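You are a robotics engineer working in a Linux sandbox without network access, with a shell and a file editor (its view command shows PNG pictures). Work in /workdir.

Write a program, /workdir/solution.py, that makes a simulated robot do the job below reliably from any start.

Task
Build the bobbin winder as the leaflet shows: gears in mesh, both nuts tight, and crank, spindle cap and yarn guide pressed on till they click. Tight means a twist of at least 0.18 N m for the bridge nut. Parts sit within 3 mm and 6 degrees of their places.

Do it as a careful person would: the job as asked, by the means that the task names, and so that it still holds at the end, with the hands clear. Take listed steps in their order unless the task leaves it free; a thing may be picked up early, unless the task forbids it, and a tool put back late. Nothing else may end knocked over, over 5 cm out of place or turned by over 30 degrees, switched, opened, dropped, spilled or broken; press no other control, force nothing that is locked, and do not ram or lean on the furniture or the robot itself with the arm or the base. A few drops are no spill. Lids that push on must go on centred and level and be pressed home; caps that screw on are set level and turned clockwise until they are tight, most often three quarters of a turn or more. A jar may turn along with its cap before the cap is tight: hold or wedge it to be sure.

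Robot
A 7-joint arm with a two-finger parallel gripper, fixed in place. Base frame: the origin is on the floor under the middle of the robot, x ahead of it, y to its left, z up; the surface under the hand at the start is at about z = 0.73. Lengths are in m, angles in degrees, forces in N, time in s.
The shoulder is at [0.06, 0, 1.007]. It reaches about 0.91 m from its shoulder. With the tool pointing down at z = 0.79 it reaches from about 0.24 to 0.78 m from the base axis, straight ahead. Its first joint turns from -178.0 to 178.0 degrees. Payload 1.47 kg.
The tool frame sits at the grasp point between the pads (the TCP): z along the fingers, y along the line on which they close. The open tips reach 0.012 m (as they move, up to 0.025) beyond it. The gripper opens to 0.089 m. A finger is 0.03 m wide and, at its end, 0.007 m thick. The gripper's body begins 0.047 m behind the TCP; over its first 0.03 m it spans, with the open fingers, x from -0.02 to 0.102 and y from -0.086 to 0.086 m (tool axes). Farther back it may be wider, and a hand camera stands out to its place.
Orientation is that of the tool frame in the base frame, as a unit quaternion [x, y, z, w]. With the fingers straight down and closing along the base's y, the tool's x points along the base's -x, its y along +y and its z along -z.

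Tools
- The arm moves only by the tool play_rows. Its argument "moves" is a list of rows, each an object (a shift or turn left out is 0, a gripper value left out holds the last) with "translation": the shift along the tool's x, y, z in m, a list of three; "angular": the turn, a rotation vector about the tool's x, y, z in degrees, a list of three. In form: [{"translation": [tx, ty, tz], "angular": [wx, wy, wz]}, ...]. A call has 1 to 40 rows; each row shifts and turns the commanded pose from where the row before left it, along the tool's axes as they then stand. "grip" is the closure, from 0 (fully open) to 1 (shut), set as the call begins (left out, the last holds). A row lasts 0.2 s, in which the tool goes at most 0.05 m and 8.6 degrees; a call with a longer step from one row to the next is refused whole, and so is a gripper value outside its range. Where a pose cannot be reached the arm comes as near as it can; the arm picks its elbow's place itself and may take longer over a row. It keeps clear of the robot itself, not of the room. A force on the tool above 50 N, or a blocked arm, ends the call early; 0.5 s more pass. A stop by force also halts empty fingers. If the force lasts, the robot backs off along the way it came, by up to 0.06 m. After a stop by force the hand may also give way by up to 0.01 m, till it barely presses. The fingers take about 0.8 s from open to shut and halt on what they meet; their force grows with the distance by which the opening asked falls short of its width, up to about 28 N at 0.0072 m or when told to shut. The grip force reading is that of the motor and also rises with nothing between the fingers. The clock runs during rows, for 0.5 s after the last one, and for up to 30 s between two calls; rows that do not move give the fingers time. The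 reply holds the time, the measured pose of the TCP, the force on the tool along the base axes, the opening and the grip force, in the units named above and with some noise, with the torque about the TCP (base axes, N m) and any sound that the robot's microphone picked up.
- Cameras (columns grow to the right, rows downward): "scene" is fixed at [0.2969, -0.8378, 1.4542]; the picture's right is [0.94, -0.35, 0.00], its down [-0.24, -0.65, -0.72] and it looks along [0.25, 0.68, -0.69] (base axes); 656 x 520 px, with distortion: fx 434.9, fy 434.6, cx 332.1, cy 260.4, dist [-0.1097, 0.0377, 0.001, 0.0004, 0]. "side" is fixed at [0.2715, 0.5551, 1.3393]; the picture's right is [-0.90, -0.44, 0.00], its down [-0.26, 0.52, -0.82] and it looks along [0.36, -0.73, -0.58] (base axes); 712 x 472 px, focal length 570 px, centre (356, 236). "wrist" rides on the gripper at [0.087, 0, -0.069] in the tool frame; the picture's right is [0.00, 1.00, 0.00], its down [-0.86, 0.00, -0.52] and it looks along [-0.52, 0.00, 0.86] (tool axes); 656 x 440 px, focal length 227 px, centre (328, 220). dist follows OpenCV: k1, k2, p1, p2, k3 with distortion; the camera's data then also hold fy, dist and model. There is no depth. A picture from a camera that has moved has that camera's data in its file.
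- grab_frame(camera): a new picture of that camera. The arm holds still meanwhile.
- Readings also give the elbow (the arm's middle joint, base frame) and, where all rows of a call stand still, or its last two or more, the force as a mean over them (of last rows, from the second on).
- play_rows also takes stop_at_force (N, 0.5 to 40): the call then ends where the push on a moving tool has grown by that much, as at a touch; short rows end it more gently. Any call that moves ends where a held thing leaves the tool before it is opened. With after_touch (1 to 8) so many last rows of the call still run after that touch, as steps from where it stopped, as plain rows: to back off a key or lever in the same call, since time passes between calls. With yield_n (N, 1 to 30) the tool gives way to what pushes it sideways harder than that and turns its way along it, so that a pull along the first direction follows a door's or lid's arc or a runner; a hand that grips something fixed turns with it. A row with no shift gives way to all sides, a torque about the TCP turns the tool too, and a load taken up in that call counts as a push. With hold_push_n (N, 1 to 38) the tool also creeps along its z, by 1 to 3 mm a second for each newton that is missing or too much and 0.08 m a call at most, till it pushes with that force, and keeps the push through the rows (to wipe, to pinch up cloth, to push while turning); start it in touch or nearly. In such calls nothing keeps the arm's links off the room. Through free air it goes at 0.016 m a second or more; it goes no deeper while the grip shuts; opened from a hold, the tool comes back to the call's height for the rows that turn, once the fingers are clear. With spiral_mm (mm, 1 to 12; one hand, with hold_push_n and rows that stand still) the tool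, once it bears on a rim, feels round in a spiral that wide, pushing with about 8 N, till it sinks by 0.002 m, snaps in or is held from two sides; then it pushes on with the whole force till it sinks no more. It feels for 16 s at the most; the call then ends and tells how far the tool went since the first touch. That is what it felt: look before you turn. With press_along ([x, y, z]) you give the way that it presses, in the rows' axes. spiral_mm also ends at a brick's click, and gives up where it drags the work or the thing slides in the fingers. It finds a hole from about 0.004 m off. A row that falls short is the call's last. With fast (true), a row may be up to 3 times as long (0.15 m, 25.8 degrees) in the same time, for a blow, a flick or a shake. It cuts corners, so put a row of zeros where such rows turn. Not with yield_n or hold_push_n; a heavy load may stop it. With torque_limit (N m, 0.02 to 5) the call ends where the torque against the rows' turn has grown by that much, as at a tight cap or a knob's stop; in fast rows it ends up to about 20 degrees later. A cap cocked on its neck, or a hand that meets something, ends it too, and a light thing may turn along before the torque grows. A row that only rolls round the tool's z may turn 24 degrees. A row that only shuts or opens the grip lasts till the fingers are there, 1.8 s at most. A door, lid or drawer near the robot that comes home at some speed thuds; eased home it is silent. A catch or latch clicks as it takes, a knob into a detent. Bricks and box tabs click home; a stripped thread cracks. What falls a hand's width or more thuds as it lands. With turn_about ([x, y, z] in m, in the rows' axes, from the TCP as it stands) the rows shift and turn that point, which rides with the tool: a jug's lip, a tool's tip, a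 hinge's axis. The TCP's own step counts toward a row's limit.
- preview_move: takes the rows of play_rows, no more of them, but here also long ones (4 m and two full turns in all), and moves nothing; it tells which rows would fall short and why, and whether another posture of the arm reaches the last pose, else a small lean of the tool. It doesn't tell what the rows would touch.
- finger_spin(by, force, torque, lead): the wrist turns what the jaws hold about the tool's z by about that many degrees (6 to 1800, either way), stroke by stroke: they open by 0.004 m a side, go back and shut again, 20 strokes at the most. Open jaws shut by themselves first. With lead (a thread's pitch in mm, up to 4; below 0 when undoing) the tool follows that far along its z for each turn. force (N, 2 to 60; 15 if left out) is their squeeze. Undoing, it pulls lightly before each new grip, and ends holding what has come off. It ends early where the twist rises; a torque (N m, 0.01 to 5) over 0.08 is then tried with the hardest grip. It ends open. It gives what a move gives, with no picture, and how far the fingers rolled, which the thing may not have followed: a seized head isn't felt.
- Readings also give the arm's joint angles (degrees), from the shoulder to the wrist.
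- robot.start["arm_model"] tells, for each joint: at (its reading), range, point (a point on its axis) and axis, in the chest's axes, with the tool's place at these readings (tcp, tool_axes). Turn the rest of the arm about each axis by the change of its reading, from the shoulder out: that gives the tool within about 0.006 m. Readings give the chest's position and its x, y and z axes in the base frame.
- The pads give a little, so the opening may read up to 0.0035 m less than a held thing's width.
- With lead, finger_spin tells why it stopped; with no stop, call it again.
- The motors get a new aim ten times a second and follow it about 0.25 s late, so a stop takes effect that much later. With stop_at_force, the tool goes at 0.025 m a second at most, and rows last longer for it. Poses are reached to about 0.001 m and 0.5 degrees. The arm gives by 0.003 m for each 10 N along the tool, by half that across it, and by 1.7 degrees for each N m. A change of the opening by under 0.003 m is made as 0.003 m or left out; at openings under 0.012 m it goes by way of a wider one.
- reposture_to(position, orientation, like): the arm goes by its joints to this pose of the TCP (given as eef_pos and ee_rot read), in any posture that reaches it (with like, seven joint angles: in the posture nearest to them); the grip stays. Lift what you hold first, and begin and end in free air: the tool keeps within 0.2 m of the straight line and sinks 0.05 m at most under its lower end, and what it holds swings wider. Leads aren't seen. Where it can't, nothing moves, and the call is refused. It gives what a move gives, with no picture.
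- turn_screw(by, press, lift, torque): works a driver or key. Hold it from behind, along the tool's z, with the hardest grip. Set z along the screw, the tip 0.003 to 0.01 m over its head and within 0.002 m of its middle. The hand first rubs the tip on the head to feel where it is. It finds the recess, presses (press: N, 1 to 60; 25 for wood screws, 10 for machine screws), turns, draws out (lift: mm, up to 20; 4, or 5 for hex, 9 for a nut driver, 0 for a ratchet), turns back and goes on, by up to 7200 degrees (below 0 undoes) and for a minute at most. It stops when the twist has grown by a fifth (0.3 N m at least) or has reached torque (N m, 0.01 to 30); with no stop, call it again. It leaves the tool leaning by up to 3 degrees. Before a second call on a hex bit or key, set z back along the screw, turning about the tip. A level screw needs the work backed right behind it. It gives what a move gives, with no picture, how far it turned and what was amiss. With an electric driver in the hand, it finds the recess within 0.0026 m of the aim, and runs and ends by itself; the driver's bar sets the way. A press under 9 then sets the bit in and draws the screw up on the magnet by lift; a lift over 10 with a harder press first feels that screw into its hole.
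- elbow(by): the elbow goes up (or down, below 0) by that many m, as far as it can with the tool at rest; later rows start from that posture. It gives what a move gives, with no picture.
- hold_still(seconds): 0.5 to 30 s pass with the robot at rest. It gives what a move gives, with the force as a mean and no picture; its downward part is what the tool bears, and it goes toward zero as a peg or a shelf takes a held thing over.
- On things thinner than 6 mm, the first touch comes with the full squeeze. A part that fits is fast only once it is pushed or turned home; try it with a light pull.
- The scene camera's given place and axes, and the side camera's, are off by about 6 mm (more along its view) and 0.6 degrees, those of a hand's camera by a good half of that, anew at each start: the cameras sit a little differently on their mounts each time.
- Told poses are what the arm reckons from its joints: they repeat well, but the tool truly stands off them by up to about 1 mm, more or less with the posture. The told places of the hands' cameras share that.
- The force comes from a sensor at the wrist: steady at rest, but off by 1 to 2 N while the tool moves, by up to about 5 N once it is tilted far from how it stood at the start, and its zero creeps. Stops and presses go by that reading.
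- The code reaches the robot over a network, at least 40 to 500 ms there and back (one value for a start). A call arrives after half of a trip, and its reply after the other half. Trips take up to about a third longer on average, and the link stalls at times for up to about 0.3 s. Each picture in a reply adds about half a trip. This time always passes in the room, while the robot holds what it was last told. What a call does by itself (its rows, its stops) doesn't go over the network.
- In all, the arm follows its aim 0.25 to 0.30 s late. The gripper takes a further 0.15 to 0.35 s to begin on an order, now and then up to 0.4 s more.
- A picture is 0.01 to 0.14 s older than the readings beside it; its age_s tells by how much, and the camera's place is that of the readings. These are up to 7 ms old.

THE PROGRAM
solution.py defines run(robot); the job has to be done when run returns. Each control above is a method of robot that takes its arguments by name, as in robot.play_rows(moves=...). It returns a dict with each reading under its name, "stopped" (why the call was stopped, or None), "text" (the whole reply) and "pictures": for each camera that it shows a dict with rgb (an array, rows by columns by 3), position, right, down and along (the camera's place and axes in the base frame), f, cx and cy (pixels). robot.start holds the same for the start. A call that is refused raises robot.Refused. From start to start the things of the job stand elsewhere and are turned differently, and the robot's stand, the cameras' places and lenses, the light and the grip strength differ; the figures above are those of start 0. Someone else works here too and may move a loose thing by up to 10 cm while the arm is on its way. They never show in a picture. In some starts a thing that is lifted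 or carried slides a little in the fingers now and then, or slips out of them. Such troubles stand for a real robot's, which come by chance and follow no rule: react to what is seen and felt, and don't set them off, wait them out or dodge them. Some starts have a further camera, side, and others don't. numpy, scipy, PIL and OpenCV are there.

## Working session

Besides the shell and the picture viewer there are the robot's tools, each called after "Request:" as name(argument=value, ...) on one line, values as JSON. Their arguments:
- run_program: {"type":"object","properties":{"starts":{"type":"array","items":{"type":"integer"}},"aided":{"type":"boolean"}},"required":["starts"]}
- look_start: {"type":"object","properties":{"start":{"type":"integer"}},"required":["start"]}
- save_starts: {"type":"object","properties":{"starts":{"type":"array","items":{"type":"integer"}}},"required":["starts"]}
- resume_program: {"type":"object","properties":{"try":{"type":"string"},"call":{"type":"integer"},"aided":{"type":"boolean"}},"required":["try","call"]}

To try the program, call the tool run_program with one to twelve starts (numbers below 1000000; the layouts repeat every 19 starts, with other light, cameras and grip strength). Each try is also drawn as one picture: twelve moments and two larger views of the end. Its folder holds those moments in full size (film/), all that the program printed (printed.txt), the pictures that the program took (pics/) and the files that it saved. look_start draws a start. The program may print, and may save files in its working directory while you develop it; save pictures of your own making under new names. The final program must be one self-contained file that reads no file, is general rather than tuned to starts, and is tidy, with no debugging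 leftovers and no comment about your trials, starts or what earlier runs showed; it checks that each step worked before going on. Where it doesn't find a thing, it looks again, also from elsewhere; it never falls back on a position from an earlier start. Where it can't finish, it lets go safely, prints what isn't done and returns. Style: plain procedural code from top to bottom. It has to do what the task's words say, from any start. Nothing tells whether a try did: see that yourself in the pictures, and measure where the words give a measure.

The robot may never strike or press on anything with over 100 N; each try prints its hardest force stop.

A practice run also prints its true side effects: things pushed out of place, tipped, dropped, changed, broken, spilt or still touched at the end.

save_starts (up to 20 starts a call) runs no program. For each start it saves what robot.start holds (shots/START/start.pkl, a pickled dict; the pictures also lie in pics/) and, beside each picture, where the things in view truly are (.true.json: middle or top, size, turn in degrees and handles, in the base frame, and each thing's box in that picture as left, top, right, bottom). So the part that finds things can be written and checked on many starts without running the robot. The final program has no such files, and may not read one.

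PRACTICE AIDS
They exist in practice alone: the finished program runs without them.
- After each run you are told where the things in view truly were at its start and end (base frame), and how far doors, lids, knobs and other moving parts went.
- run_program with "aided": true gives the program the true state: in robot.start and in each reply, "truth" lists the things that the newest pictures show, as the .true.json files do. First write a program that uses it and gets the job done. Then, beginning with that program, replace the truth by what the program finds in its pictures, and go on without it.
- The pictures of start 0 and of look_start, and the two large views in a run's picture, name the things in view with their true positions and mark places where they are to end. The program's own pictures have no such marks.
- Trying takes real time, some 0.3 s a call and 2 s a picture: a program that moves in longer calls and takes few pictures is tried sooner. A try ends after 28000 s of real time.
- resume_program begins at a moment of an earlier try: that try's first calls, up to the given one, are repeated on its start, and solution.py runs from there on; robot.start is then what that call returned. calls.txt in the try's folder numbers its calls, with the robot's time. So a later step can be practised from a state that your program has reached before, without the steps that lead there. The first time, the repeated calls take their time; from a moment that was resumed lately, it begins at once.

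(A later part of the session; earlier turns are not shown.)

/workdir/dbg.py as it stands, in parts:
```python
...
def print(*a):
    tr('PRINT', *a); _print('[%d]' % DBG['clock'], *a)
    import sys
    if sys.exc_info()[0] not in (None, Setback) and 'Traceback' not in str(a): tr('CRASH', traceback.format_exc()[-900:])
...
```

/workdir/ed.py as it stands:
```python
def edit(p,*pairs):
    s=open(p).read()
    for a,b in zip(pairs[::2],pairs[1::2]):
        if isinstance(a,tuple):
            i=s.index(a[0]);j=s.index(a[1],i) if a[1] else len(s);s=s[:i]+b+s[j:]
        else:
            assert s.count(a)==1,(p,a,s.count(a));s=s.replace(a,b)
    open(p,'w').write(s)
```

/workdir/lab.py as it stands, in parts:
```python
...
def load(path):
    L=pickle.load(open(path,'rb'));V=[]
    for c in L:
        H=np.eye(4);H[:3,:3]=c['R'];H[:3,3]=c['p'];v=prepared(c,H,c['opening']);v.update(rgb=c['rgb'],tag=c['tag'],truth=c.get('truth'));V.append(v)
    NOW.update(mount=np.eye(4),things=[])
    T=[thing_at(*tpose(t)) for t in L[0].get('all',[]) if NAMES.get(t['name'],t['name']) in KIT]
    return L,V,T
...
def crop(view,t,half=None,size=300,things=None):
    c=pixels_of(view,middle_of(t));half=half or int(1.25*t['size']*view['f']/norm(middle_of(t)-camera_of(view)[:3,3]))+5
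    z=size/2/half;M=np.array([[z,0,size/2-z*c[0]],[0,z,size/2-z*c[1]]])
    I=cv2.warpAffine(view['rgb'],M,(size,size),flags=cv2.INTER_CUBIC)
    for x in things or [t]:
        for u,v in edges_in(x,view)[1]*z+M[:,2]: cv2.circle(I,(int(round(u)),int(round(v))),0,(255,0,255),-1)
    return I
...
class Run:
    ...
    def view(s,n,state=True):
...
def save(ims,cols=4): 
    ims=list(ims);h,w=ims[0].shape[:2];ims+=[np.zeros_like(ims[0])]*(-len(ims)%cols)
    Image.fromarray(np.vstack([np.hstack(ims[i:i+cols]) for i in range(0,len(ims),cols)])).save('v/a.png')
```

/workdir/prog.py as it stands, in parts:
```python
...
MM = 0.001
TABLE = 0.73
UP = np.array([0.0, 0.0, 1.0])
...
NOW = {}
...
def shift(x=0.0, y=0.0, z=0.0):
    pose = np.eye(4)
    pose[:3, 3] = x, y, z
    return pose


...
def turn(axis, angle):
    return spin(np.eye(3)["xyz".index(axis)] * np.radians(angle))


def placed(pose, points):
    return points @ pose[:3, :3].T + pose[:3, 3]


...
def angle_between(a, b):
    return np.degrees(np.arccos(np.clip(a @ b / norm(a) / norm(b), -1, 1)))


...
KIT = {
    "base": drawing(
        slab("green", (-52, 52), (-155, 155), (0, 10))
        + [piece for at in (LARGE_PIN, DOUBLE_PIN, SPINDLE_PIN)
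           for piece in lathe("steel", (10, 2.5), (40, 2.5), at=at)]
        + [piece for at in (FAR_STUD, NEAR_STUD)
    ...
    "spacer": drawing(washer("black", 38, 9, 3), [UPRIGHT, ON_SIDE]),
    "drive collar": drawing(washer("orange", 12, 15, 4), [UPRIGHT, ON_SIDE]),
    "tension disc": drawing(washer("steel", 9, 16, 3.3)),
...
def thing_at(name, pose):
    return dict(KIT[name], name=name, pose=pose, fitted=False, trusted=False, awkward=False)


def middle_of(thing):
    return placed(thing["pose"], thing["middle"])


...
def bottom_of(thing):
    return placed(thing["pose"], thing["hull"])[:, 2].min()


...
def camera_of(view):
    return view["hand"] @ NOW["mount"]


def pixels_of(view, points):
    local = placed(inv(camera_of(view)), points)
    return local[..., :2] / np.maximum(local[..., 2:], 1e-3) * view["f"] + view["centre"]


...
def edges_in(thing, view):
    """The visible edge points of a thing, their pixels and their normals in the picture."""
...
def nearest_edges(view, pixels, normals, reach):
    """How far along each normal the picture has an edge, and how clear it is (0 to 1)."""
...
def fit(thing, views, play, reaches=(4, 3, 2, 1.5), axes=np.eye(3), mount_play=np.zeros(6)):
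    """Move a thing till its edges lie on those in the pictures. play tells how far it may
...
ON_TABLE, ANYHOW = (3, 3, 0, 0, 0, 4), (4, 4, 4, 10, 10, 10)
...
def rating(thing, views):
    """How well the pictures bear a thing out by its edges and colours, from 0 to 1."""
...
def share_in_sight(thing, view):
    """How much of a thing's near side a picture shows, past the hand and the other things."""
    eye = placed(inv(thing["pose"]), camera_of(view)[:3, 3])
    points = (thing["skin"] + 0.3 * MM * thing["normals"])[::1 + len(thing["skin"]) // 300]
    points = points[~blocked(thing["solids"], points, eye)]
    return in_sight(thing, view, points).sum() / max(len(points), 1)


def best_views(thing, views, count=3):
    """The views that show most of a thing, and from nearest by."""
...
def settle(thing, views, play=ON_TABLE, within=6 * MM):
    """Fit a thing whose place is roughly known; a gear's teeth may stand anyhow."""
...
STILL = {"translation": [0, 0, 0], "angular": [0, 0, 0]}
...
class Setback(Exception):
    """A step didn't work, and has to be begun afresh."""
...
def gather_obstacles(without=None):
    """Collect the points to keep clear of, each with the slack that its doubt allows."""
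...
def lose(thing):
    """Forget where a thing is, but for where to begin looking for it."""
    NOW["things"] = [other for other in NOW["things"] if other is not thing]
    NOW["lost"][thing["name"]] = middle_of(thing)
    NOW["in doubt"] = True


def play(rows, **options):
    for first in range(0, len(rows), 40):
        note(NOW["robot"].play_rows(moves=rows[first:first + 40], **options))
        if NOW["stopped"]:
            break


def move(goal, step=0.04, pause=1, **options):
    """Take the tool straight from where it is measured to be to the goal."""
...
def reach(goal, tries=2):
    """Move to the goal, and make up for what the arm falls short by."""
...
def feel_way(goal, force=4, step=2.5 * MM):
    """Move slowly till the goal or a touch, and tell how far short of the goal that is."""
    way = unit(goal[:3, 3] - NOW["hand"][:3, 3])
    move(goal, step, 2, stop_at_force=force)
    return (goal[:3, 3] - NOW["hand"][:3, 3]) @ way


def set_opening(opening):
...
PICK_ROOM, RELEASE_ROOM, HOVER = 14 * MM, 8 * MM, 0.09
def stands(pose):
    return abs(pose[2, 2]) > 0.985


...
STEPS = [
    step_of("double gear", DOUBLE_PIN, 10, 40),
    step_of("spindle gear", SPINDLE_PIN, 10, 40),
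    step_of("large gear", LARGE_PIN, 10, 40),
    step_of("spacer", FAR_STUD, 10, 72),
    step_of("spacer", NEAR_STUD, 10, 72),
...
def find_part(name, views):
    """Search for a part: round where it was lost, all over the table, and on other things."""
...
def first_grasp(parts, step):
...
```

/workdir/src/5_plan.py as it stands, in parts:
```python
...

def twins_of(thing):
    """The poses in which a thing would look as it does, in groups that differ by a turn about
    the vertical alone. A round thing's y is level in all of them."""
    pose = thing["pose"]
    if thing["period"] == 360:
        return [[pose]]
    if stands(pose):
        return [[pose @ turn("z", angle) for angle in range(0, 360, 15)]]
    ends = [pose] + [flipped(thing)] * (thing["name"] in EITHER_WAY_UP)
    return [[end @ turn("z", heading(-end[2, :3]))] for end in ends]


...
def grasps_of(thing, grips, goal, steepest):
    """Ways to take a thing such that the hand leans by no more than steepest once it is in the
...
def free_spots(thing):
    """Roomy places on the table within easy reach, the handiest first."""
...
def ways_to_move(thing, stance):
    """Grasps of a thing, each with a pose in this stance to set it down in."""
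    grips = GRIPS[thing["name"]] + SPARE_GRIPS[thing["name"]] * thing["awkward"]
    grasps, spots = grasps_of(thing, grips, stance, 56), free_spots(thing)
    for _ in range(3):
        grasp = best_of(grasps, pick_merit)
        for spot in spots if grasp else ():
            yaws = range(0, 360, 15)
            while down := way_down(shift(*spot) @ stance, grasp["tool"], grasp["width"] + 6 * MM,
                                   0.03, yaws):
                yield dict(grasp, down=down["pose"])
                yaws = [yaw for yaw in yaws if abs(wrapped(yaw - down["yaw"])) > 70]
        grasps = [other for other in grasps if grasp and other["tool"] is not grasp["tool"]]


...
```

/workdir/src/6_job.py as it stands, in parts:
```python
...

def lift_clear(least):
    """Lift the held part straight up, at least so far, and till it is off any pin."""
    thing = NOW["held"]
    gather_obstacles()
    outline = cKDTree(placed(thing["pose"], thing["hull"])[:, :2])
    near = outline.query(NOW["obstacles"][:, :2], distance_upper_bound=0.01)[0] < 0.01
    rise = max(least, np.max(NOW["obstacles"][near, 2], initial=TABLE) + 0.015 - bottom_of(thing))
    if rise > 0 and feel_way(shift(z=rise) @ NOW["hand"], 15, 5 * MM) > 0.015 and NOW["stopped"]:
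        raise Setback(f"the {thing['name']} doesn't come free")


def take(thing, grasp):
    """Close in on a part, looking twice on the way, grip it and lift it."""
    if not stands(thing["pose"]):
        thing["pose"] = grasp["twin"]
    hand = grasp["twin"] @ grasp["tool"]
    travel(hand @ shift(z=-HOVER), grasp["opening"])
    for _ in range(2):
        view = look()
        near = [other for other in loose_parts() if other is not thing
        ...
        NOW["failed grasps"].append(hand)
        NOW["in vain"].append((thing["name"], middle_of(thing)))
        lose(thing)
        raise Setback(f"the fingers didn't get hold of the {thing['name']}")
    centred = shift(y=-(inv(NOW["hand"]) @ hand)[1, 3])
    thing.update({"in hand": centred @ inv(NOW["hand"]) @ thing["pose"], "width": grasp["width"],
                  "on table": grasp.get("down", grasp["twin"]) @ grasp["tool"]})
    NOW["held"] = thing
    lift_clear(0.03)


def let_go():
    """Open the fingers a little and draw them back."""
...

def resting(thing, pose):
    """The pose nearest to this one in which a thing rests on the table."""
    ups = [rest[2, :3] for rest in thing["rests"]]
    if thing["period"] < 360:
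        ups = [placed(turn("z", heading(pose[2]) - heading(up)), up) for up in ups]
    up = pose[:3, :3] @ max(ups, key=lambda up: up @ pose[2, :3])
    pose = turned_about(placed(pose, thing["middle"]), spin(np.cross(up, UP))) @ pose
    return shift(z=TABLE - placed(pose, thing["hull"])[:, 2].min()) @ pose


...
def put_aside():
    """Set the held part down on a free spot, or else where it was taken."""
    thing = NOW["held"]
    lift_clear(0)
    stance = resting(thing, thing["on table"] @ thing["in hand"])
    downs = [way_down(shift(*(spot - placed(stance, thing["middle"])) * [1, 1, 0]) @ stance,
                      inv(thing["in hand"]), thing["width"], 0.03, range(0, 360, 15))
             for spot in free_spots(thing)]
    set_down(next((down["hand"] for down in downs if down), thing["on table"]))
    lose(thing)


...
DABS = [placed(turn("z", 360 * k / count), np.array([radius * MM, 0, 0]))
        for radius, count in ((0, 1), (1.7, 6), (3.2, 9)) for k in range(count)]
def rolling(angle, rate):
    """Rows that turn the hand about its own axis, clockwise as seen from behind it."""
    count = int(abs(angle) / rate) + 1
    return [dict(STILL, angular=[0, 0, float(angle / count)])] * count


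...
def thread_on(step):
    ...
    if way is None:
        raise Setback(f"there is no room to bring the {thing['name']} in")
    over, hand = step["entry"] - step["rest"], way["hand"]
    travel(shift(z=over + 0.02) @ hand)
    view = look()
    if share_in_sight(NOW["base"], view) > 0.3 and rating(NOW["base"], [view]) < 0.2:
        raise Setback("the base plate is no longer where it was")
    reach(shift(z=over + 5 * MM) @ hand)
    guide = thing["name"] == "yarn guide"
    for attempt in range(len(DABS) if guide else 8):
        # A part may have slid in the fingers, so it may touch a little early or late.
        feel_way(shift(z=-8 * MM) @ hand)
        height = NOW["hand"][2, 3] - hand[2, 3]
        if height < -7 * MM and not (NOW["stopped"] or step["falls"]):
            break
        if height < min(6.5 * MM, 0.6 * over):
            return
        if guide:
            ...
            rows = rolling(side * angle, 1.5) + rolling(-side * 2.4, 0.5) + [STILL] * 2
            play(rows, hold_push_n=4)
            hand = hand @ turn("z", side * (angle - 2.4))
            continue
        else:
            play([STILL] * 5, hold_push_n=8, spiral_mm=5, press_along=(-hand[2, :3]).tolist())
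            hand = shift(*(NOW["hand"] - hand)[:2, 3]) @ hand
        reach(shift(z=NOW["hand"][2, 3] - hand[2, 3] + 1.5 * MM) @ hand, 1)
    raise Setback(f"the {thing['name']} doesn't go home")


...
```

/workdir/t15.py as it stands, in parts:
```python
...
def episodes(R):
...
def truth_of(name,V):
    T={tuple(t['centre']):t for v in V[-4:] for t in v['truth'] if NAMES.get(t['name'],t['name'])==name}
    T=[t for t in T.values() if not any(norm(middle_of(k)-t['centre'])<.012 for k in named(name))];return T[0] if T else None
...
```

```bash
cd /workdir && cp -r src src_029 && python - <<'E'
from ed import edit
edit('src/6_job.py',
('def lift_clear(least):','def take(thing, grasp):'),
'''def lift_clear(least, force):
    """Lift the held part straight up, at least so far, and till it is off any pin; tell whether
    it came free with less than this force."""
    thing = NOW["held"]
    gather_obstacles()
    outline = cKDTree(placed(thing["pose"], thing["hull"])[:, :2])
    near = outline.query(NOW["obstacles"][:, :2], distance_upper_bound=0.01)[0] < 0.01
    rise = max(least, np.max(NOW["obstacles"][near, 2], initial=TABLE) + 0.015 - bottom_of(thing))
    return (rise <= 0 or feel_way(shift(z=rise) @ NOW["hand"], force, 5 * MM) < 0.012
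            or not NOW["stopped"])


def let_go():
    """Open the fingers a little and draw them back."""
    thing, hand = NOW["held"], NOW["hand"]
    NOW["held"] = None
    set_opening(thing["width"] + RELEASE_ROOM)
    move(hand @ shift(z=-0.06), 0.012)
    return thing


''',
('''    lift_clear(0.03)


def let_go():''','def resting('),
'''    if not lift_clear(0.03, 6):
        NOW["failed grasps"].append(hand)
        move(hand, 2.5 * MM)
        lose(let_go())
        raise Setback(f"the {thing['name']} doesn't come free")


''',
'''    lift_clear(0)
''','''    if not lift_clear(0, 15):
        raise Setback(f"the {thing['name']} doesn't come free")
''',
('''    guide = thing["name"] == "yarn guide"
    for attempt''','''    raise Setback(f"the {thing['name']} doesn't go home")'''),
'''    guide, below = thing["name"] == "yarn guide", shift(z=-8 * MM)
    for attempt in range(len(DABS) if guide else 8):
        # A part may have slid in the fingers, so it may touch a little early or late.
        if feel_way(below @ hand) > 11 * MM and guide:
            feel_way(below @ hand, 10)
        height = NOW["hand"][2, 3] - hand[2, 3]
        if height < -7 * MM and not (NOW["stopped"] or step["falls"]):
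            break
        if height < min(6.5 * MM, 0.6 * over):
            return
        if guide:
            # Rubbing would tip it in the fingers, so it dabs round the socket's hole instead.
            move(shift(z=max(over - height, 0) + 4 * MM) @ NOW["hand"], 5 * MM)
            hand = shift(*DABS[attempt]) @ way["hand"]
            reach(shift(z=NOW["hand"][2, 3] - hand[2, 3]) @ hand)
        elif "gear" in thing["name"] and height < over - 8 * MM:
            # Turn till the teeth find their gaps, and ease back so that their flanks come free.
            side, angle = (-1) ** attempt, min(thing["period"], 24)
            rows = rolling(side * angle, 1.5) + rolling(-side * 2.4, 0.5) + [STILL] * 2
            play(rows, hold_push_n=4)
            hand = hand @ turn("z", side * (angle - 2.4))
        else:
            play([STILL] * 5, hold_push_n=8, spiral_mm=5, press_along=(-hand[2, :3]).tolist())
            hand = shift(*(NOW["hand"] - hand)[:2, 3]) @ hand
            reach(shift(z=NOW["hand"][2, 3] - hand[2, 3] + 1.5 * MM) @ hand, 1)
''')
E
export OMP_NUM_THREADS=1 OPENBLAS_NUM_THREADS=1
grep -nE "PRINT|SEARCH|TAKE_STOCK|CHOOSE|DROP|FOUND|DO_STEP|IS_THERE|IS_SEATED" runs/028_start74/trace.txt | sed -n '/DO_STEP spindle cap/,/DO_STEP tension disc/p' | cut -c1-190
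```

```text
1346: 871 1380.9  DO_STEP spindle cap
1347: 871 1380.9   CHOOSE_PART -> (array([ 0.5994, -0.1963,  0.739 ]), 'az -14 tilt 0', 0.036, False) (7s)
1352: 875 1388.8   IS_THERE -> spindle cap True 0.66 err [0.7 0.3 0. ] tilt 0 (0s)
1353: 875 1388.8   IS_THERE -> yarn guide True 0.67 err [ 0.1 -0.1  0.5] tilt 89 (0s)
1354: 875 1388.8   IS_THERE -> tension weight True 0.74 err [0.9 0.2 0. ] tilt 0 (0s)
1358: 878 1392.1   IS_THERE -> spindle cap True 0.64 err [-0.2  0.6  0. ] tilt 0 (0s)
1359: 878 1392.1   IS_THERE -> yarn guide True 0.65 err [-0.2  0.1  0.5] tilt 89 (0s)
1360: 878 1392.1   IS_THERE -> tension weight True 0.73 err [0.5 0.3 0. ] tilt 0 (0s)
1371: 885 1404.2    DROP spindle cap [  36. -197.  199.]
1375: 888 1407.7   PRINT Beginning again: the spindle cap slipped out of the fingers.
1381: 892 1413.7   TAKE_STOCK ['spindle cap']
1411: 920 1442.0    IS_THERE -> tension disc True 0.80 err [0.  0.1 0.5] tilt 0 (0s)
1412: 920 1442.0    IS_THERE -> yarn guide True 0.63 err [-0.4  0.3  0.5] tilt 89 (0s)
1413: 920 1442.0    IS_THERE -> tension weight True 0.72 err [ 0.7 -0.2  0. ] tilt 0 (0s)
1426: 932 1458.2    SEARCH -> spindle cap 0.66 [ 0.7249 -0.0424  0.741 ] up 90 askew False (4s)
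1427: 932 1458.2    FOUND spindle cap ('0.66', False, array([162., -52.,  11.]), 90) TRUE [(array([162., -51.,  11.]), 90)]
1428: 932 1458.2   TAKE_STOCK -> ([], [-1.9, -1.8, -5.6, 0.2, -0.2, -0.1]) (39s)
1440: 941 1485.4   PRINT Beginning again: the spindle cap had to be pushed clear.
1445: 944 1489.8   TAKE_STOCK ['spindle cap']
1476: 973 1521.5    IS_THERE -> tension disc True 0.77 err [-0.2  0.1  0.5] tilt 0 (0s)
1477: 973 1521.5    IS_THERE -> yarn guide True 0.66 err [0.1 1.  0.5] tilt 89 (0s)
1478: 973 1521.5    IS_THERE -> tension weight True 0.72 err [0.2 0.1 0. ] tilt 0 (0s)
1491: 985 1537.0    SEARCH -> spindle cap 0.67 [ 0.6812 -0.0517  0.739 ] up 0 askew False (1s)
1492: 985 1537.0    FOUND spindle cap ('0.67', False, array([118., -61.,   9.]), 0) TRUE [(array([118., -59.,  11.]), 90)]
1493: 985 1537.0   TAKE_STOCK -> ([], [-1.9, -1.8, -5.6, 0.2, -0.2, -0.1]) (30s)
1494: 985 1537.0   CHOOSE_PART -> (array([ 0.6812, -0.0517,  0.739 ]), 'az 0 tilt 0', 0.036, False) (3s)
1499: 989 1547.6   IS_THERE -> spindle cap True 0.57 err [-0.8 -1.2 -2. ] tilt 90 (0s)
1503: 992 1550.8   IS_THERE -> spindle cap True 0.51 err [-1.6 -1.7 -2. ] tilt 90 (0s)
1530:1010 1590.6   IS_SEATED -> spindle cap False err [ -96.  -249.3  140.3] tilt 90 (0s)
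1547:1024 1608.4   IS_SEATED -> spindle cap False err [ -77.  -279.3  140.3] tilt 90 (0s)
1548:1024 1608.4   PRINT Beginning again: the spindle cap isn't at its place.
1553:1027 1613.2   TAKE_STOCK ['spindle cap']
1582:1054 1643.8    IS_THERE -> tension disc True 0.74 err [-0.4  0.1  0.5] tilt 0 (0s)
1583:1054 1643.8    IS_THERE -> yarn guide True 0.71 err [-0.4  0.6  0.5] tilt 89 (0s)
1584:1054 1643.8    IS_THERE -> tension weight True 0.72 err [ 0.5 -0.1  0. ] tilt 0 (0s)
1597:1066 1659.5    SEARCH -> None (1s)
1598:1066 1659.5    SEARCH -> spindle cap 0.63 [0.6435 0.2501 0.741 ] up 90 askew False (2s)
1599:1066 1659.5    SEARCH -> None (2s)
1600:1066 1659.5    FOUND spindle cap ('0.63', False, array([ 81., 241.,  11.]), 90) TRUE [(array([ 77., 239.,  11.]), 90)]
1601:1066 1659.5   TAKE_STOCK -> ([], [-1.9, -1.8, -5.6, 0.2, -0.2, -0.1]) (37s)
1611:1073 1682.8   PRINT Beginning again: the spindle cap had to be pushed clear.
1616:1076 1687.2   TAKE_STOCK ['spindle cap']
1647:1105 1719.6    IS_THERE -> tension disc True 0.80 err [-0.5 -0.2  0.5] tilt 0 (0s)
1648:1105 1719.6    IS_THERE -> yarn guide True 0.65 err [-0.2  0.2  0.5] tilt 89 (0s)
1649:1105 1719.6    IS_THERE -> tension weight True 0.73 err [ 0.8 -0.5  0. ] tilt 0 (0s)
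1662:1117 1735.5    SEARCH -> spindle cap 0.65 [0.617  0.2883 0.739 ] up 0 askew False (2s)
1663:1117 1735.5    FOUND spindle cap ('0.65', False, array([ 54., 279.,   9.]), 0) TRUE [(array([ 52., 279.,  11.]), 90)]
1664:1117 1735.5   TAKE_STOCK -> ([], [-1.9, -1.8, -5.6, 0.2, -0.2, -0.1]) (36s)
1665:1117 1735.5   CHOOSE_PART -> (array([0.617 , 0.2883, 0.739 ]), 'az 29 tilt 0', 0.036, False) (4s)
1670:1121 1745.1   IS_THERE -> spindle cap True 0.67 err [ 0.4 -0.4 -2. ] tilt 90 (0s)
1674:1124 1748.2   IS_THERE -> spindle cap True 0.65 err [-1.  -1.2 -2. ] tilt 90 (0s)
1700:1141 1784.4   IS_SEATED -> spindle cap True err [-11.    4.7   0.3] tilt 89 (0s)
1709:1146 1789.2    IS_SEATED -> spindle cap True err [-11.    4.7   0.3] tilt 89 (0s)
1723:1158 1810.3   PRINT Beginning again: the spindle cap hasn't clicked.
1735:1165 1818.5    IS_SEATED -> spindle cap False err [-170.    86.7  140.3] tilt 90 (0s)
1752:1179 1836.2    IS_SEATED -> spindle cap False err [-170.    86.7  140.3] tilt 90 (0s)
1753:1179 1836.2   PRINT Beginning again: the spindle cap isn't at its place.
1758:1182 1841.0   TAKE_STOCK ['spindle cap']
1787:1209 1869.2    IS_THERE -> tension disc True 0.77 err [-0.5  0.2  0.5] tilt 0 (0s)
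1788:1209 1869.2    IS_THERE -> yarn guide True 0.66 err [-0.2  0.1  0.5] tilt 89 (0s)
1789:1209 1869.2    IS_THERE -> tension weight True 0.71 err [ 0.5 -0.5  0. ] tilt 0 (0s)
1802:1221 1885.1    SEARCH -> None (1s)
1803:1221 1885.1    SEARCH -> spindle cap 0.66 [ 0.7334 -0.1184  0.741 ] up 90 askew False (4s)
1804:1221 1885.1    SEARCH -> None (4s)
1805:1221 1885.1    FOUND spindle cap ('0.66', False, array([ 170., -128.,   11.]), 90) TRUE [(array([ 170., -127.,   11.]), 90)]
1806:1221 1885.1   TAKE_STOCK -> ([], [-1.9, -1.8, -5.6, 0.2, -0.2, -0.1]) (43s)
1818:1230 1911.6   PRINT Beginning again: the spindle cap had to be pushed clear.
1823:1233 1916.0   TAKE_STOCK ['spindle cap']
1854:1262 1949.8    IS_THERE -> tension disc True 0.72 err [-0.4 -0.2  0.5] tilt 0 (0s)
1855:1262 1949.8    IS_THERE -> yarn guide True 0.70 err [-0.6  0.5  0.5] tilt 89 (0s)
1856:1262 1949.8    IS_THERE -> tension weight True 0.73 err [ 0.6 -0.1  0. ] tilt 0 (0s)
1869:1274 1966.0    SEARCH -> spindle cap 0.67 [ 0.6999 -0.0903  0.739 ] up 0 askew False (2s)
1870:1274 1966.0    FOUND spindle cap ('0.67', False, array([137., -99.,   9.]), 0) TRUE [(array([ 136., -101.,   11.]), 90)]
1871:1274 1966.0   TAKE_STOCK -> ([], [-1.9, -1.8, -5.6, 0.2, -0.2, -0.1]) (37s)
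1872:1274 1966.0   CHOOSE_PART -> (array([ 0.6999, -0.0903,  0.739 ]), 'az 0 tilt 0', 0.036, False) (4s)
1877:1278 1977.3   IS_THERE -> spindle cap True 0.57 err [ 0.7  1.7 -2. ] tilt 90 (0s)
1881:1281 1980.6   IS_THERE -> spindle cap True 0.56 err [-1.3  1.9 -2. ] tilt 90 (0s)
1908:1299 2012.9   IS_SEATED -> spindle cap False err [-7.  10.7  0.3] tilt 90 (0s)
1925:1313 2030.6   IS_SEATED -> spindle cap False err [-7.  10.7  0.3] tilt 90 (0s)
1926:1313 2030.6   PRINT Beginning again: the spindle cap isn't at its place.
1930:1315 2034.2  DO_STEP -> False (595s)
1934:1317 2037.3  PRINT Not done: spindle cap, tension disc, yarn guide, tension weight.
```

```bash
cd /workdir && export OMP_NUM_THREADS=1 OPENBLAS_NUM_THREADS=1 && cat > t18.py <<'E'
# all stances of a small part at its found place
from t15 import *
ims=[]
for a in sys.argv[1:]:
    R=Run(a.split(':')[0]);name,ns=episodes(R)[int((a+':-1').split(':')[1])];V=[R.view(n) for n in ns]
    T=truth_of(name,V);NOW['lost']={name:np.mean([v['hand'][:3,3] for v in V[-4:]],0)}
    t=find_part(name,V);shown=best_views(t,V);out=[]
    for k,rest in enumerate(KIT[name]['rests']):
        for yaw in ([0] if stands(rest) else range(0,360,15)):
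            x=thing_at(name,shift(*middle_of(t)[:2],TABLE)@turn('z',yaw)@rest);fit(x,shown,ON_TABLE,(4,3));settle(x,shown);out.append((rating(x,shown),k,yaw,x))
    out.sort(key=lambda e:-e[0])
    print(a,name,'true tilt',T['tilt'],'yaw',T['yaw'],'found %.2f up %d'%(t['rating'],angle_between(t['pose'][:3,2],UP)),[('%.2f'%r,k,y) for r,k,y,x in out[:6]],[('%.2f'%r,k) for r,k,y,x in out if k!=1],[round(norm(camera_of(v)[:3,3]-middle_of(t)),2) for v in shown])
    best=[x for r,k,y,x in out if k==1][0];up=[x for r,k,y,x in out if k==0][0]
    ims+=[crop(v,x,size=200) for x in (best,up) for v in (shown*3)[:3]]
save(ims,6)
E
python - <<'E'
from t15 import *
for r in ('028_start74','028_start71','028_start64'):
    R=Run(r);print(r,[(i,e[0]) for i,e in enumerate(episodes(R))])
E
```

```text
028_start74 [(0, 'double gear'), (1, 'large gear'), (2, 'spacer'), (3, 'nut'), (4, 'nut'), (5, 'nut'), (6, 'bobbin'), (7, 'spindle cap'), (8, 'spindle cap'), (9, 'spindle cap'), (10, 'spindle cap'), (11, 'spindle cap'), (12, 'spindle cap')]
028_start71 [(0, 'nut'), (1, 'crank'), (2, 'crank'), (3, 'bobbin'), (4, 'bobbin'), (5, 'spindle cap'), (6, 'spindle cap'), (7, 'spindle cap'), (8, 'spindle cap'), (9, 'spindle cap'), (10, 'spindle cap'), (11, 'spindle cap')]
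028_start64 [(0, 'spindle gear'), (1, 'spindle gear'), (2, 'bridge'), (3, 'nut'), (4, 'nut'), (5, 'nut'), (6, 'nut'), (7, 'nut'), (8, 'nut'), (9, 'nut'), (10, 'spindle cap'), (11, 'spindle cap'), (12, 'tension disc'), (13, 'tension weight'), (14, 'tension weight'), (15, 'tension weight'), (16, 'tension weight'), (17, 'tension weight'), (18, 'tension weight'), (19, 'tension weight')]
```

```bash
cd /workdir && export OMP_NUM_THREADS=1 OPENBLAS_NUM_THREADS=1 && python t18.py 028_start74:7 028_start74:8 028_start74:10 028_start74:12 028_start64:4 028_start64:5
```

```text
028_start74:7 spindle cap true tilt 90 yaw 6.0 found 0.64 up 90 [('0.66', 1, 90), ('0.66', 1, 75), ('0.66', 1, 105), ('0.66', 1, 120), ('0.65', 1, 255), ('0.64', 1, 270)] [('0.63', 0), ('0.58', 2)] [np.float64(0.32), np.float64(0.35), np.float64(0.37)]
028_start74:8 spindle cap true tilt 90 yaw -170.0 found 0.67 up 0 [('0.67', 0, 0), ('0.66', 1, 90), ('0.66', 1, 75), ('0.65', 1, 105), ('0.65', 1, 120), ('0.64', 1, 135)] [('0.67', 0), ('0.61', 2)] [np.float64(0.29), np.float64(0.29), np.float64(0.29)]
028_start74:10 spindle cap true tilt 90 yaw 122.0 found 0.65 up 0 [('0.65', 0, 0), ('0.64', 1, 195), ('0.64', 1, 210), ('0.64', 1, 180), ('0.63', 1, 225), ('0.63', 1, 240)] [('0.65', 0), ('0.58', 2)] [np.float64(0.28), np.float64(0.29), np.float64(0.3)]
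028_start74:12 spindle cap true tilt 90 yaw 142.0 found 0.67 up 0 [('0.67', 0, 0), ('0.62', 1, 225), ('0.62', 1, 210), ('0.62', 1, 240), ('0.62', 1, 255), ('0.61', 2, 0)] [('0.67', 0), ('0.61', 2)] [np.float64(0.28), np.float64(0.29), np.float64(0.29)]
028_start64:4 nut true tilt 180 yaw 23.0 found 0.78 up 180 [('0.78', 2, 0), ('0.76', 0, 0), ('0.49', 1, 60), ('0.49', 1, 300), ('0.46', 1, 285), ('0.46', 1, 315)] [('0.78', 2), ('0.76', 0)] [np.float64(0.27), np.float64(0.28), np.float64(0.29)]
028_start64:5 nut true tilt 180 yaw 23.0 found 0.83 up 0 [('0.83', 0, 0), ('0.79', 2, 0), ('0.50', 1, 255), ('0.49', 1, 90), ('0.48', 1, 105), ('0.48', 1, 60)] [('0.83', 0), ('0.79', 2)] [np.float64(0.27), np.float64(0.28), np.float64(0.29)]
```

View /workdir/v/a.png

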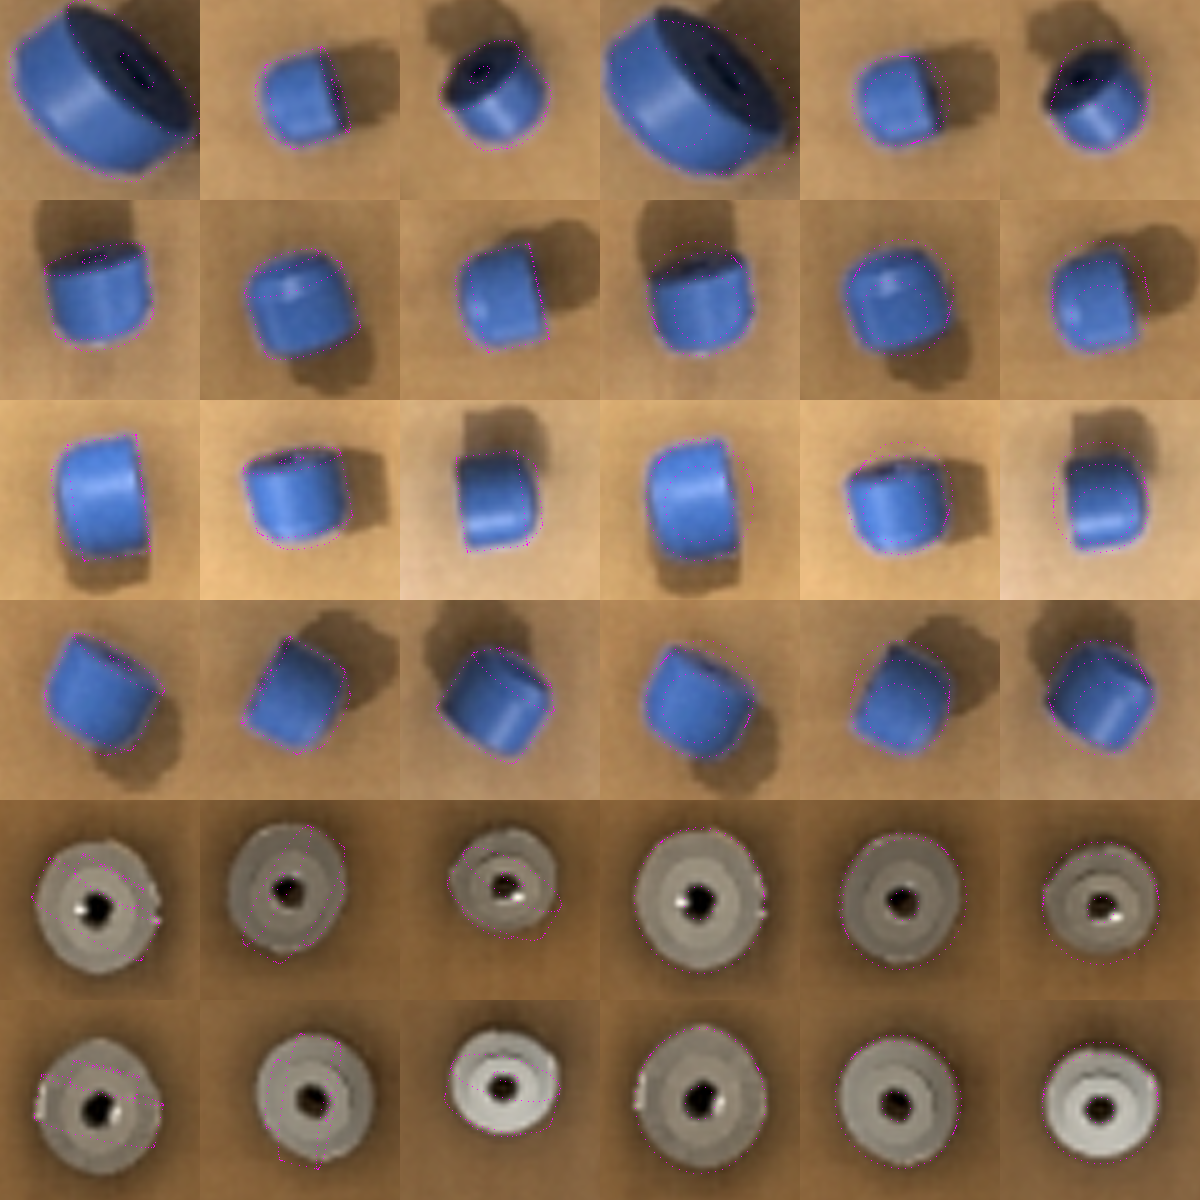

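```bash
cd /workdir && export OMP_NUM_THREADS=1 OPENBLAS_NUM_THREADS=1 && cat > t19.py <<'E'
# stance discrimination data set
from t15 import *
def measures(x,views):
    out={'rating':rating(x,views)}
    for reach in (3,):
        M=[];O=[]
        for v in views:
            _,px,nm=edges_in(x,v)
            if len(px)<12: continue
            M.append(np.array(nearest_edges(v,px,nm,reach)))
            hull=cv2.convexHull(pixels_of(v,placed(x['pose'],x['hull'])).astype(np.float32))
            O.append(np.array([cv2.pointPolygonTest(hull,tuple(map(float,p)),True)<.5 for p in px]))
        miss,clear=np.hstack(M);O=np.concatenate(O)
        for s in (.35,.6):
            g=np.exp(-.5*(miss/s)**2)
            out['neat%.2f'%s]=np.average(g,weights=clear**3+1e-9)
            out['outl%.2f'%s]=np.mean((g*clear)[O])
            out['sum%.2f'%s]=np.mean(g*clear)
    return out
def stances(name,c,shown):
    out=[]
    for k,rest in enumerate(KIT[name]['rests']):
        for yaw in ([0] if stands(rest) else range(0,360,30)):
            x=thing_at(name,shift(*c[:2],TABLE)@turn('z',yaw)@rest);fit(x,shown,(3,3,0,0,0,15),(4,3));settle(x,shown);out.append((k,measures(x,shown)))
    return out
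res=[]
runs=sorted(glob.glob('runs/02[678]_*'))[int(sys.argv[1])::2]
for d in runs:
    try: R=Run(d)
    except Exception as e: print(d,'skip',e);continue
    seen=[]
    for name,ns in episodes(R):
        if name not in ('nut','spindle cap','tension weight') or len(ns)<5: continue
        V=[R.view(n) for n in ns];T=truth_of(name,V)
        if not T or T['centre'][2]>.7445 or any(norm(np.array(T['centre'])-s)<.003 for s in seen): continue
        k={0:0,90:1,180:2}.get(round(T['tilt']/5)*5)
        if k is None or T['centre'][2]>TABLE+(.0135 if k==1 else .010): continue
        seen.append(np.array(T['centre']))
        x=thing_at(name,shift(*T['centre'][:2],TABLE));shown=best_views(x,V)
        if not shown: continue
        res.append((d,name,k,'survey',stances(name,T['centre'],shown)))
        # the close looks that follow
        nxt=[e['n'] for e in R.V if e['n']>ns[-1]][:2];C=[]
        for n in nxt:
            v=R.view(n,False)
            if norm(camera_of(v)[:3,3]-T['centre'])<.22 and any(norm(np.array(t['centre'])-T['centre'])<.002 for t in v['truth']) and share_in_sight(x,v)>.7: C.append(v)
        if C: res.append((d,name,k,'close%d'%len(C),stances(name,T['centre'],C)));res.append((d,name,k,'both',stances(name,T['centre'],C+shown)))
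pickle.dump(res,open('v/st%s.pkl'%sys.argv[1],'wb'))
E
(python t19.py 0 & python t19.py 1; wait) 2>&1 | tail; cat > t20.py <<'E'
import pickle,numpy as np
res=pickle.load(open('v/st0.pkl','rb'))+pickle.load(open('v/st1.pkl','rb'))
keys=list(res[0][4][0][1]);print(keys)
for kind in ('survey','close','both'):
  for d,name,k,tag,S in sorted(res,key=lambda r:(r[1],r[2])):
    if not tag.startswith(kind): continue
    print(d[5:].replace('start',''),name[-6:],k,tag,*['%5.2f'%(max(m[key] for j,m in S if j==k)-max(m[key] for j,m in S if j!=k)) for key in keys])
E
python t20.py
```

```text
['rating', 'neat0.35', 'outl0.35', 'sum0.35', 'neat0.60', 'outl0.60', 'sum0.60']
028_64 nut 0 survey  0.15 -0.01 -0.03  0.13  0.02 -0.01  0.21
028_71 nut 0 survey  0.18 -0.02 -0.05  0.12  0.06  0.00  0.22
028_75 nut 0 survey  0.17  0.06  0.01  0.17  0.08  0.03  0.23
027_69 nut 0 survey  0.20  0.15  0.16  0.26  0.20  0.16  0.31
028_74 nut 0 survey  0.16  0.00 -0.12  0.15  0.02 -0.04  0.21
028_77 nut 0 survey  0.13 -0.05 -0.14  0.06 -0.01 -0.09  0.14
028_77 nut 0 survey  0.15 -0.06 -0.16  0.09 -0.02 -0.08  0.17
028_57 nut 2 survey -0.05  0.06  0.07 -0.01  0.04  0.07 -0.04
028_64 nut 2 survey  0.01  0.01  0.07  0.01  0.01  0.07 -0.02
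028_64 nut 2 survey  0.02 -0.00  0.05 -0.04  0.01  0.07 -0.04
028_64 nut 2 survey -0.04  0.06  0.14  0.00  0.03  0.11 -0.04
028_63 nut 2 survey -0.01  0.03  0.09 -0.03  0.03  0.09 -0.03
028_57 le cap 0 survey  0.07  0.01  0.07  0.02  0.05  0.13  0.06
028_64 le cap 0 survey  0.01 -0.22 -0.13 -0.05 -0.26 -0.15 -0.05
028_63 le cap 0 survey  0.03 -0.02  0.06 -0.00 -0.01  0.09  0.01
028_71 le cap 1 survey  0.05  0.04 -0.03  0.06  0.06 -0.05  0.07
028_71 le cap 1 survey  0.05 -0.06 -0.03 -0.03 -0.01 -0.00  0.01
028_71 le cap 1 survey -0.04  0.03 -0.02 -0.01  0.02 -0.04 -0.03
028_74 le cap 1 survey  0.03  0.07 -0.09  0.03  0.06 -0.10  0.03
028_74 le cap 1 survey -0.01  0.06 -0.09  0.01  0.09 -0.04  0.02
028_74 le cap 1 survey  0.07  0.06 -0.01  0.05  0.09  0.03  0.06
028_74 le cap 1 survey -0.02  0.03 -0.01 -0.03  0.03 -0.01 -0.02
028_74 le cap 1 survey  0.04  0.13  0.01 -0.00  0.12 -0.02 -0.01
028_74 le cap 1 survey -0.05 -0.01 -0.08 -0.02 -0.01 -0.08 -0.04
028_64 weight 0 survey  0.01 -0.06  0.07 -0.02 -0.08  0.05 -0.04
028_75 weight 0 survey  0.04  0.00  0.08  0.04 -0.04  0.07  0.04
028_64 nut 0 close2  0.15 -0.12 -0.07  0.16 -0.08 -0.09  0.21
028_71 nut 0 close2  0.17  0.11  0.04  0.22  0.09  0.01  0.26
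028_75 nut 0 close2  0.15  0.00 -0.07  0.15  0.00 -0.09  0.20
027_69 nut 0 close2  0.19  0.09  0.04  0.21  0.10  0.06  0.27
028_74 nut 0 close2  0.16  0.07 -0.14  0.14  0.14 -0.07  0.24
028_77 nut 0 close2  0.16  0.04 -0.07  0.15  0.05 -0.03  0.23
028_77 nut 0 close2  0.15 -0.16 -0.06  0.14 -0.07 -0.07  0.20
028_57 nut 2 close2  0.07  0.05  0.02  0.05  0.10  0.07  0.08
028_64 nut 2 close2  0.05 -0.08  0.02  0.04 -0.01  0.08  0.05
028_63 nut 2 close2  0.04  0.04  0.08  0.05  0.08  0.13  0.06
028_63 le cap 0 close2  0.06  0.03  0.11  0.04  0.05  0.16  0.06
028_71 le cap 1 close1  0.16  0.44  0.25  0.31  0.32  0.18  0.24
028_71 le cap 1 close2  0.09  0.21  0.18  0.15  0.21  0.17  0.16
028_74 le cap 1 close2  0.06  0.07  0.04  0.04  0.08  0.02  0.05
028_74 le cap 1 close2  0.07  0.25  0.13  0.15  0.20  0.02  0.17
028_74 le cap 1 close2  0.08  0.14  0.10  0.09  0.11  0.08  0.11
028_64 weight 0 close2  0.04  0.03  0.05  0.08  0.05  0.10  0.07
028_75 weight 0 close2  0.04  0.06  0.09  0.08  0.03  0.08  0.06
028_64 nut 0 both  0.19  0.06 -0.01  0.17  0.10  0.04  0.25
028_71 nut 0 both  0.30  0.04  0.13  0.20  0.09  0.19  0.30
028_75 nut 0 both  0.21  0.12  0.08  0.20  0.14  0.11  0.28
027_69 nut 0 both  0.22  0.07  0.09  0.19  0.13  0.14  0.28
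028_74 nut 0 both  0.31  0.09  0.11  0.23  0.15  0.20  0.35
028_77 nut 0 both  0.18  0.06 -0.02  0.14  0.10  0.02  0.22
028_77 nut 0 both  0.20  0.05 -0.03  0.15  0.11  0.02  0.25
028_57 nut 2 both  0.00  0.08  0.13  0.06  0.11  0.17  0.04
028_64 nut 2 both  0.02  0.10  0.15  0.04  0.11  0.15  0.03
028_63 nut 2 both  0.02  0.08  0.14  0.01  0.09  0.15  0.01
028_63 le cap 0 both  0.08  0.08  0.15  0.06  0.10  0.20  0.08
028_71 le cap 1 both  0.09  0.03  0.01  0.05  0.04  0.00  0.07
028_71 le cap 1 both  0.00  0.11  0.03  0.06  0.10  0.03  0.05
028_74 le cap 1 both  0.01  0.12  0.02  0.06  0.11 -0.00  0.04
028_74 le cap 1 both  0.05  0.07  0.06  0.05  0.09  0.07  0.08
028_74 le cap 1 both -0.00  0.04 -0.03  0.01  0.06 -0.03  0.02
028_64 weight 0 both  0.03  0.02  0.05  0.01  0.02  0.06  0.00
028_75 weight 0 both  0.03  0.02  0.06  0.02  0.02  0.06  0.03
```

```bash
cd /workdir && export OMP_NUM_THREADS=1 OPENBLAS_NUM_THREADS=1 && cat > t21.py <<'E'
# can every part in every rest be planned for, on the open table?
from t15 import *
R=Run('028_start74');name,ns=episodes(R)[7];V=[R.view(n) for n in ns];things=list(NOW['things'])
names=sys.argv[1].split(',') if len(sys.argv)>1 else ['nut','spindle cap','tension weight','drive collar']
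for name in names:
    step=[s for s in STEPS if s['name']==name][-1];order=[s['name'] for s in STEPS]
    for k,rest in list(enumerate(KIT[name]['rests']))[1:]:
        out=[];t0=time.time()
        for xy,yaw in (((.725,-.042),96),((.725,-.042),0),((.725,-.042),180),((.42,-.25),40),((.42,-.25),130),((.42,-.25),220)):
            t=thing_at(name,shift(*xy,TABLE)@turn('z',yaw)@rest)
            NOW['things']=[x for x in things if x['name'] in('base','leaflet') or order.index(x['name'])<order.index(name)]+[t]
            c=first_grasp([t],step)
            out.append(c and '%d>%s'%(angle_between((c[1]['twin']@c[1]['tool'])[:3,2],-UP),'%d/%d'%(angle_between((c[1]['down']@c[1]['tool'])[:3,2],-UP),angle_between(c[1]['down'][:3,2],UP)) if 'down' in c[1] else 'fit'))
            if stands(rest) and len(out)==1: pass
        print(name,k,out,'%.0fs'%(time.time()-t0),flush=True)
E
python t21.py nut,drive\ collar & python t21.py spindle\ cap,tension\ weight; wait
```

```text
nut 1 [None, None, None, None, None, None] 2s
spindle cap 1 [None, None, None, None, None, None] 2s
nut 2 [None, None, None, None, None, None] 2s
spindle cap 2 [None, None, None, None, None, None] 2s
drive collar 1 [None, None, None, None, None, None] 2s
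tension weight 1 [None, None, None, None, None, None] 3s
tension weight 2 [None, None, None, None, None, None] 4s
```

```bash
cd /workdir && export OMP_NUM_THREADS=1 OPENBLAS_NUM_THREADS=1 && python - <<'E'
from ed import edit
edit('src/5_plan.py',
'''    grasps, spots = grasps_of(thing, grips, stance, 56), free_spots(thing)
''','''    # A small part can only be turned over if it is let go a little above the table.
    fall = shift(z=7 * MM * is_small(thing))
    grasps, spots = grasps_of(thing, grips, fall @ stance, 56), free_spots(thing)
''',
'''def twins_of(thing):''','''def is_small(thing):
    return thing["size"] < 0.018


def twins_of(thing):''')
E
python t21.py nut,drive\ collar & python t21.py spindle\ cap,tension\ weight; wait
```

```text
nut 1 ['44>45/0', '14>14/90', '14>14/90', '44>45/0', '45>45/0', '45>45/0'] 9s
spindle cap 1 ['44>45/0', '14>14/90', '14>14/90', '44>45/0', '45>45/0', '45>45/0'] 13s
nut 2 ['55>35/90', '54>35/90', '54>35/90', '54>35/90', '55>35/90', '54>35/90'] 14s
drive collar 1 ['44>45/0', '14>14/90', '14>14/90', '44>45/0', '45>45/0', '45>45/0'] 3s
spindle cap 2 ['55>35/90', '54>35/90', '54>35/90', '54>35/90', '55>35/90', '54>35/90'] 20s
tension weight 1 ['44>45/0', '14>14/90', '14>14/90', '44>45/0', None, '45>45/0'] 5s
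tension weight 2 ['55>35/90', '54>35/90', '54>35/90', '54>35/90', '55>35/90', '55>35/90'] 9s
```

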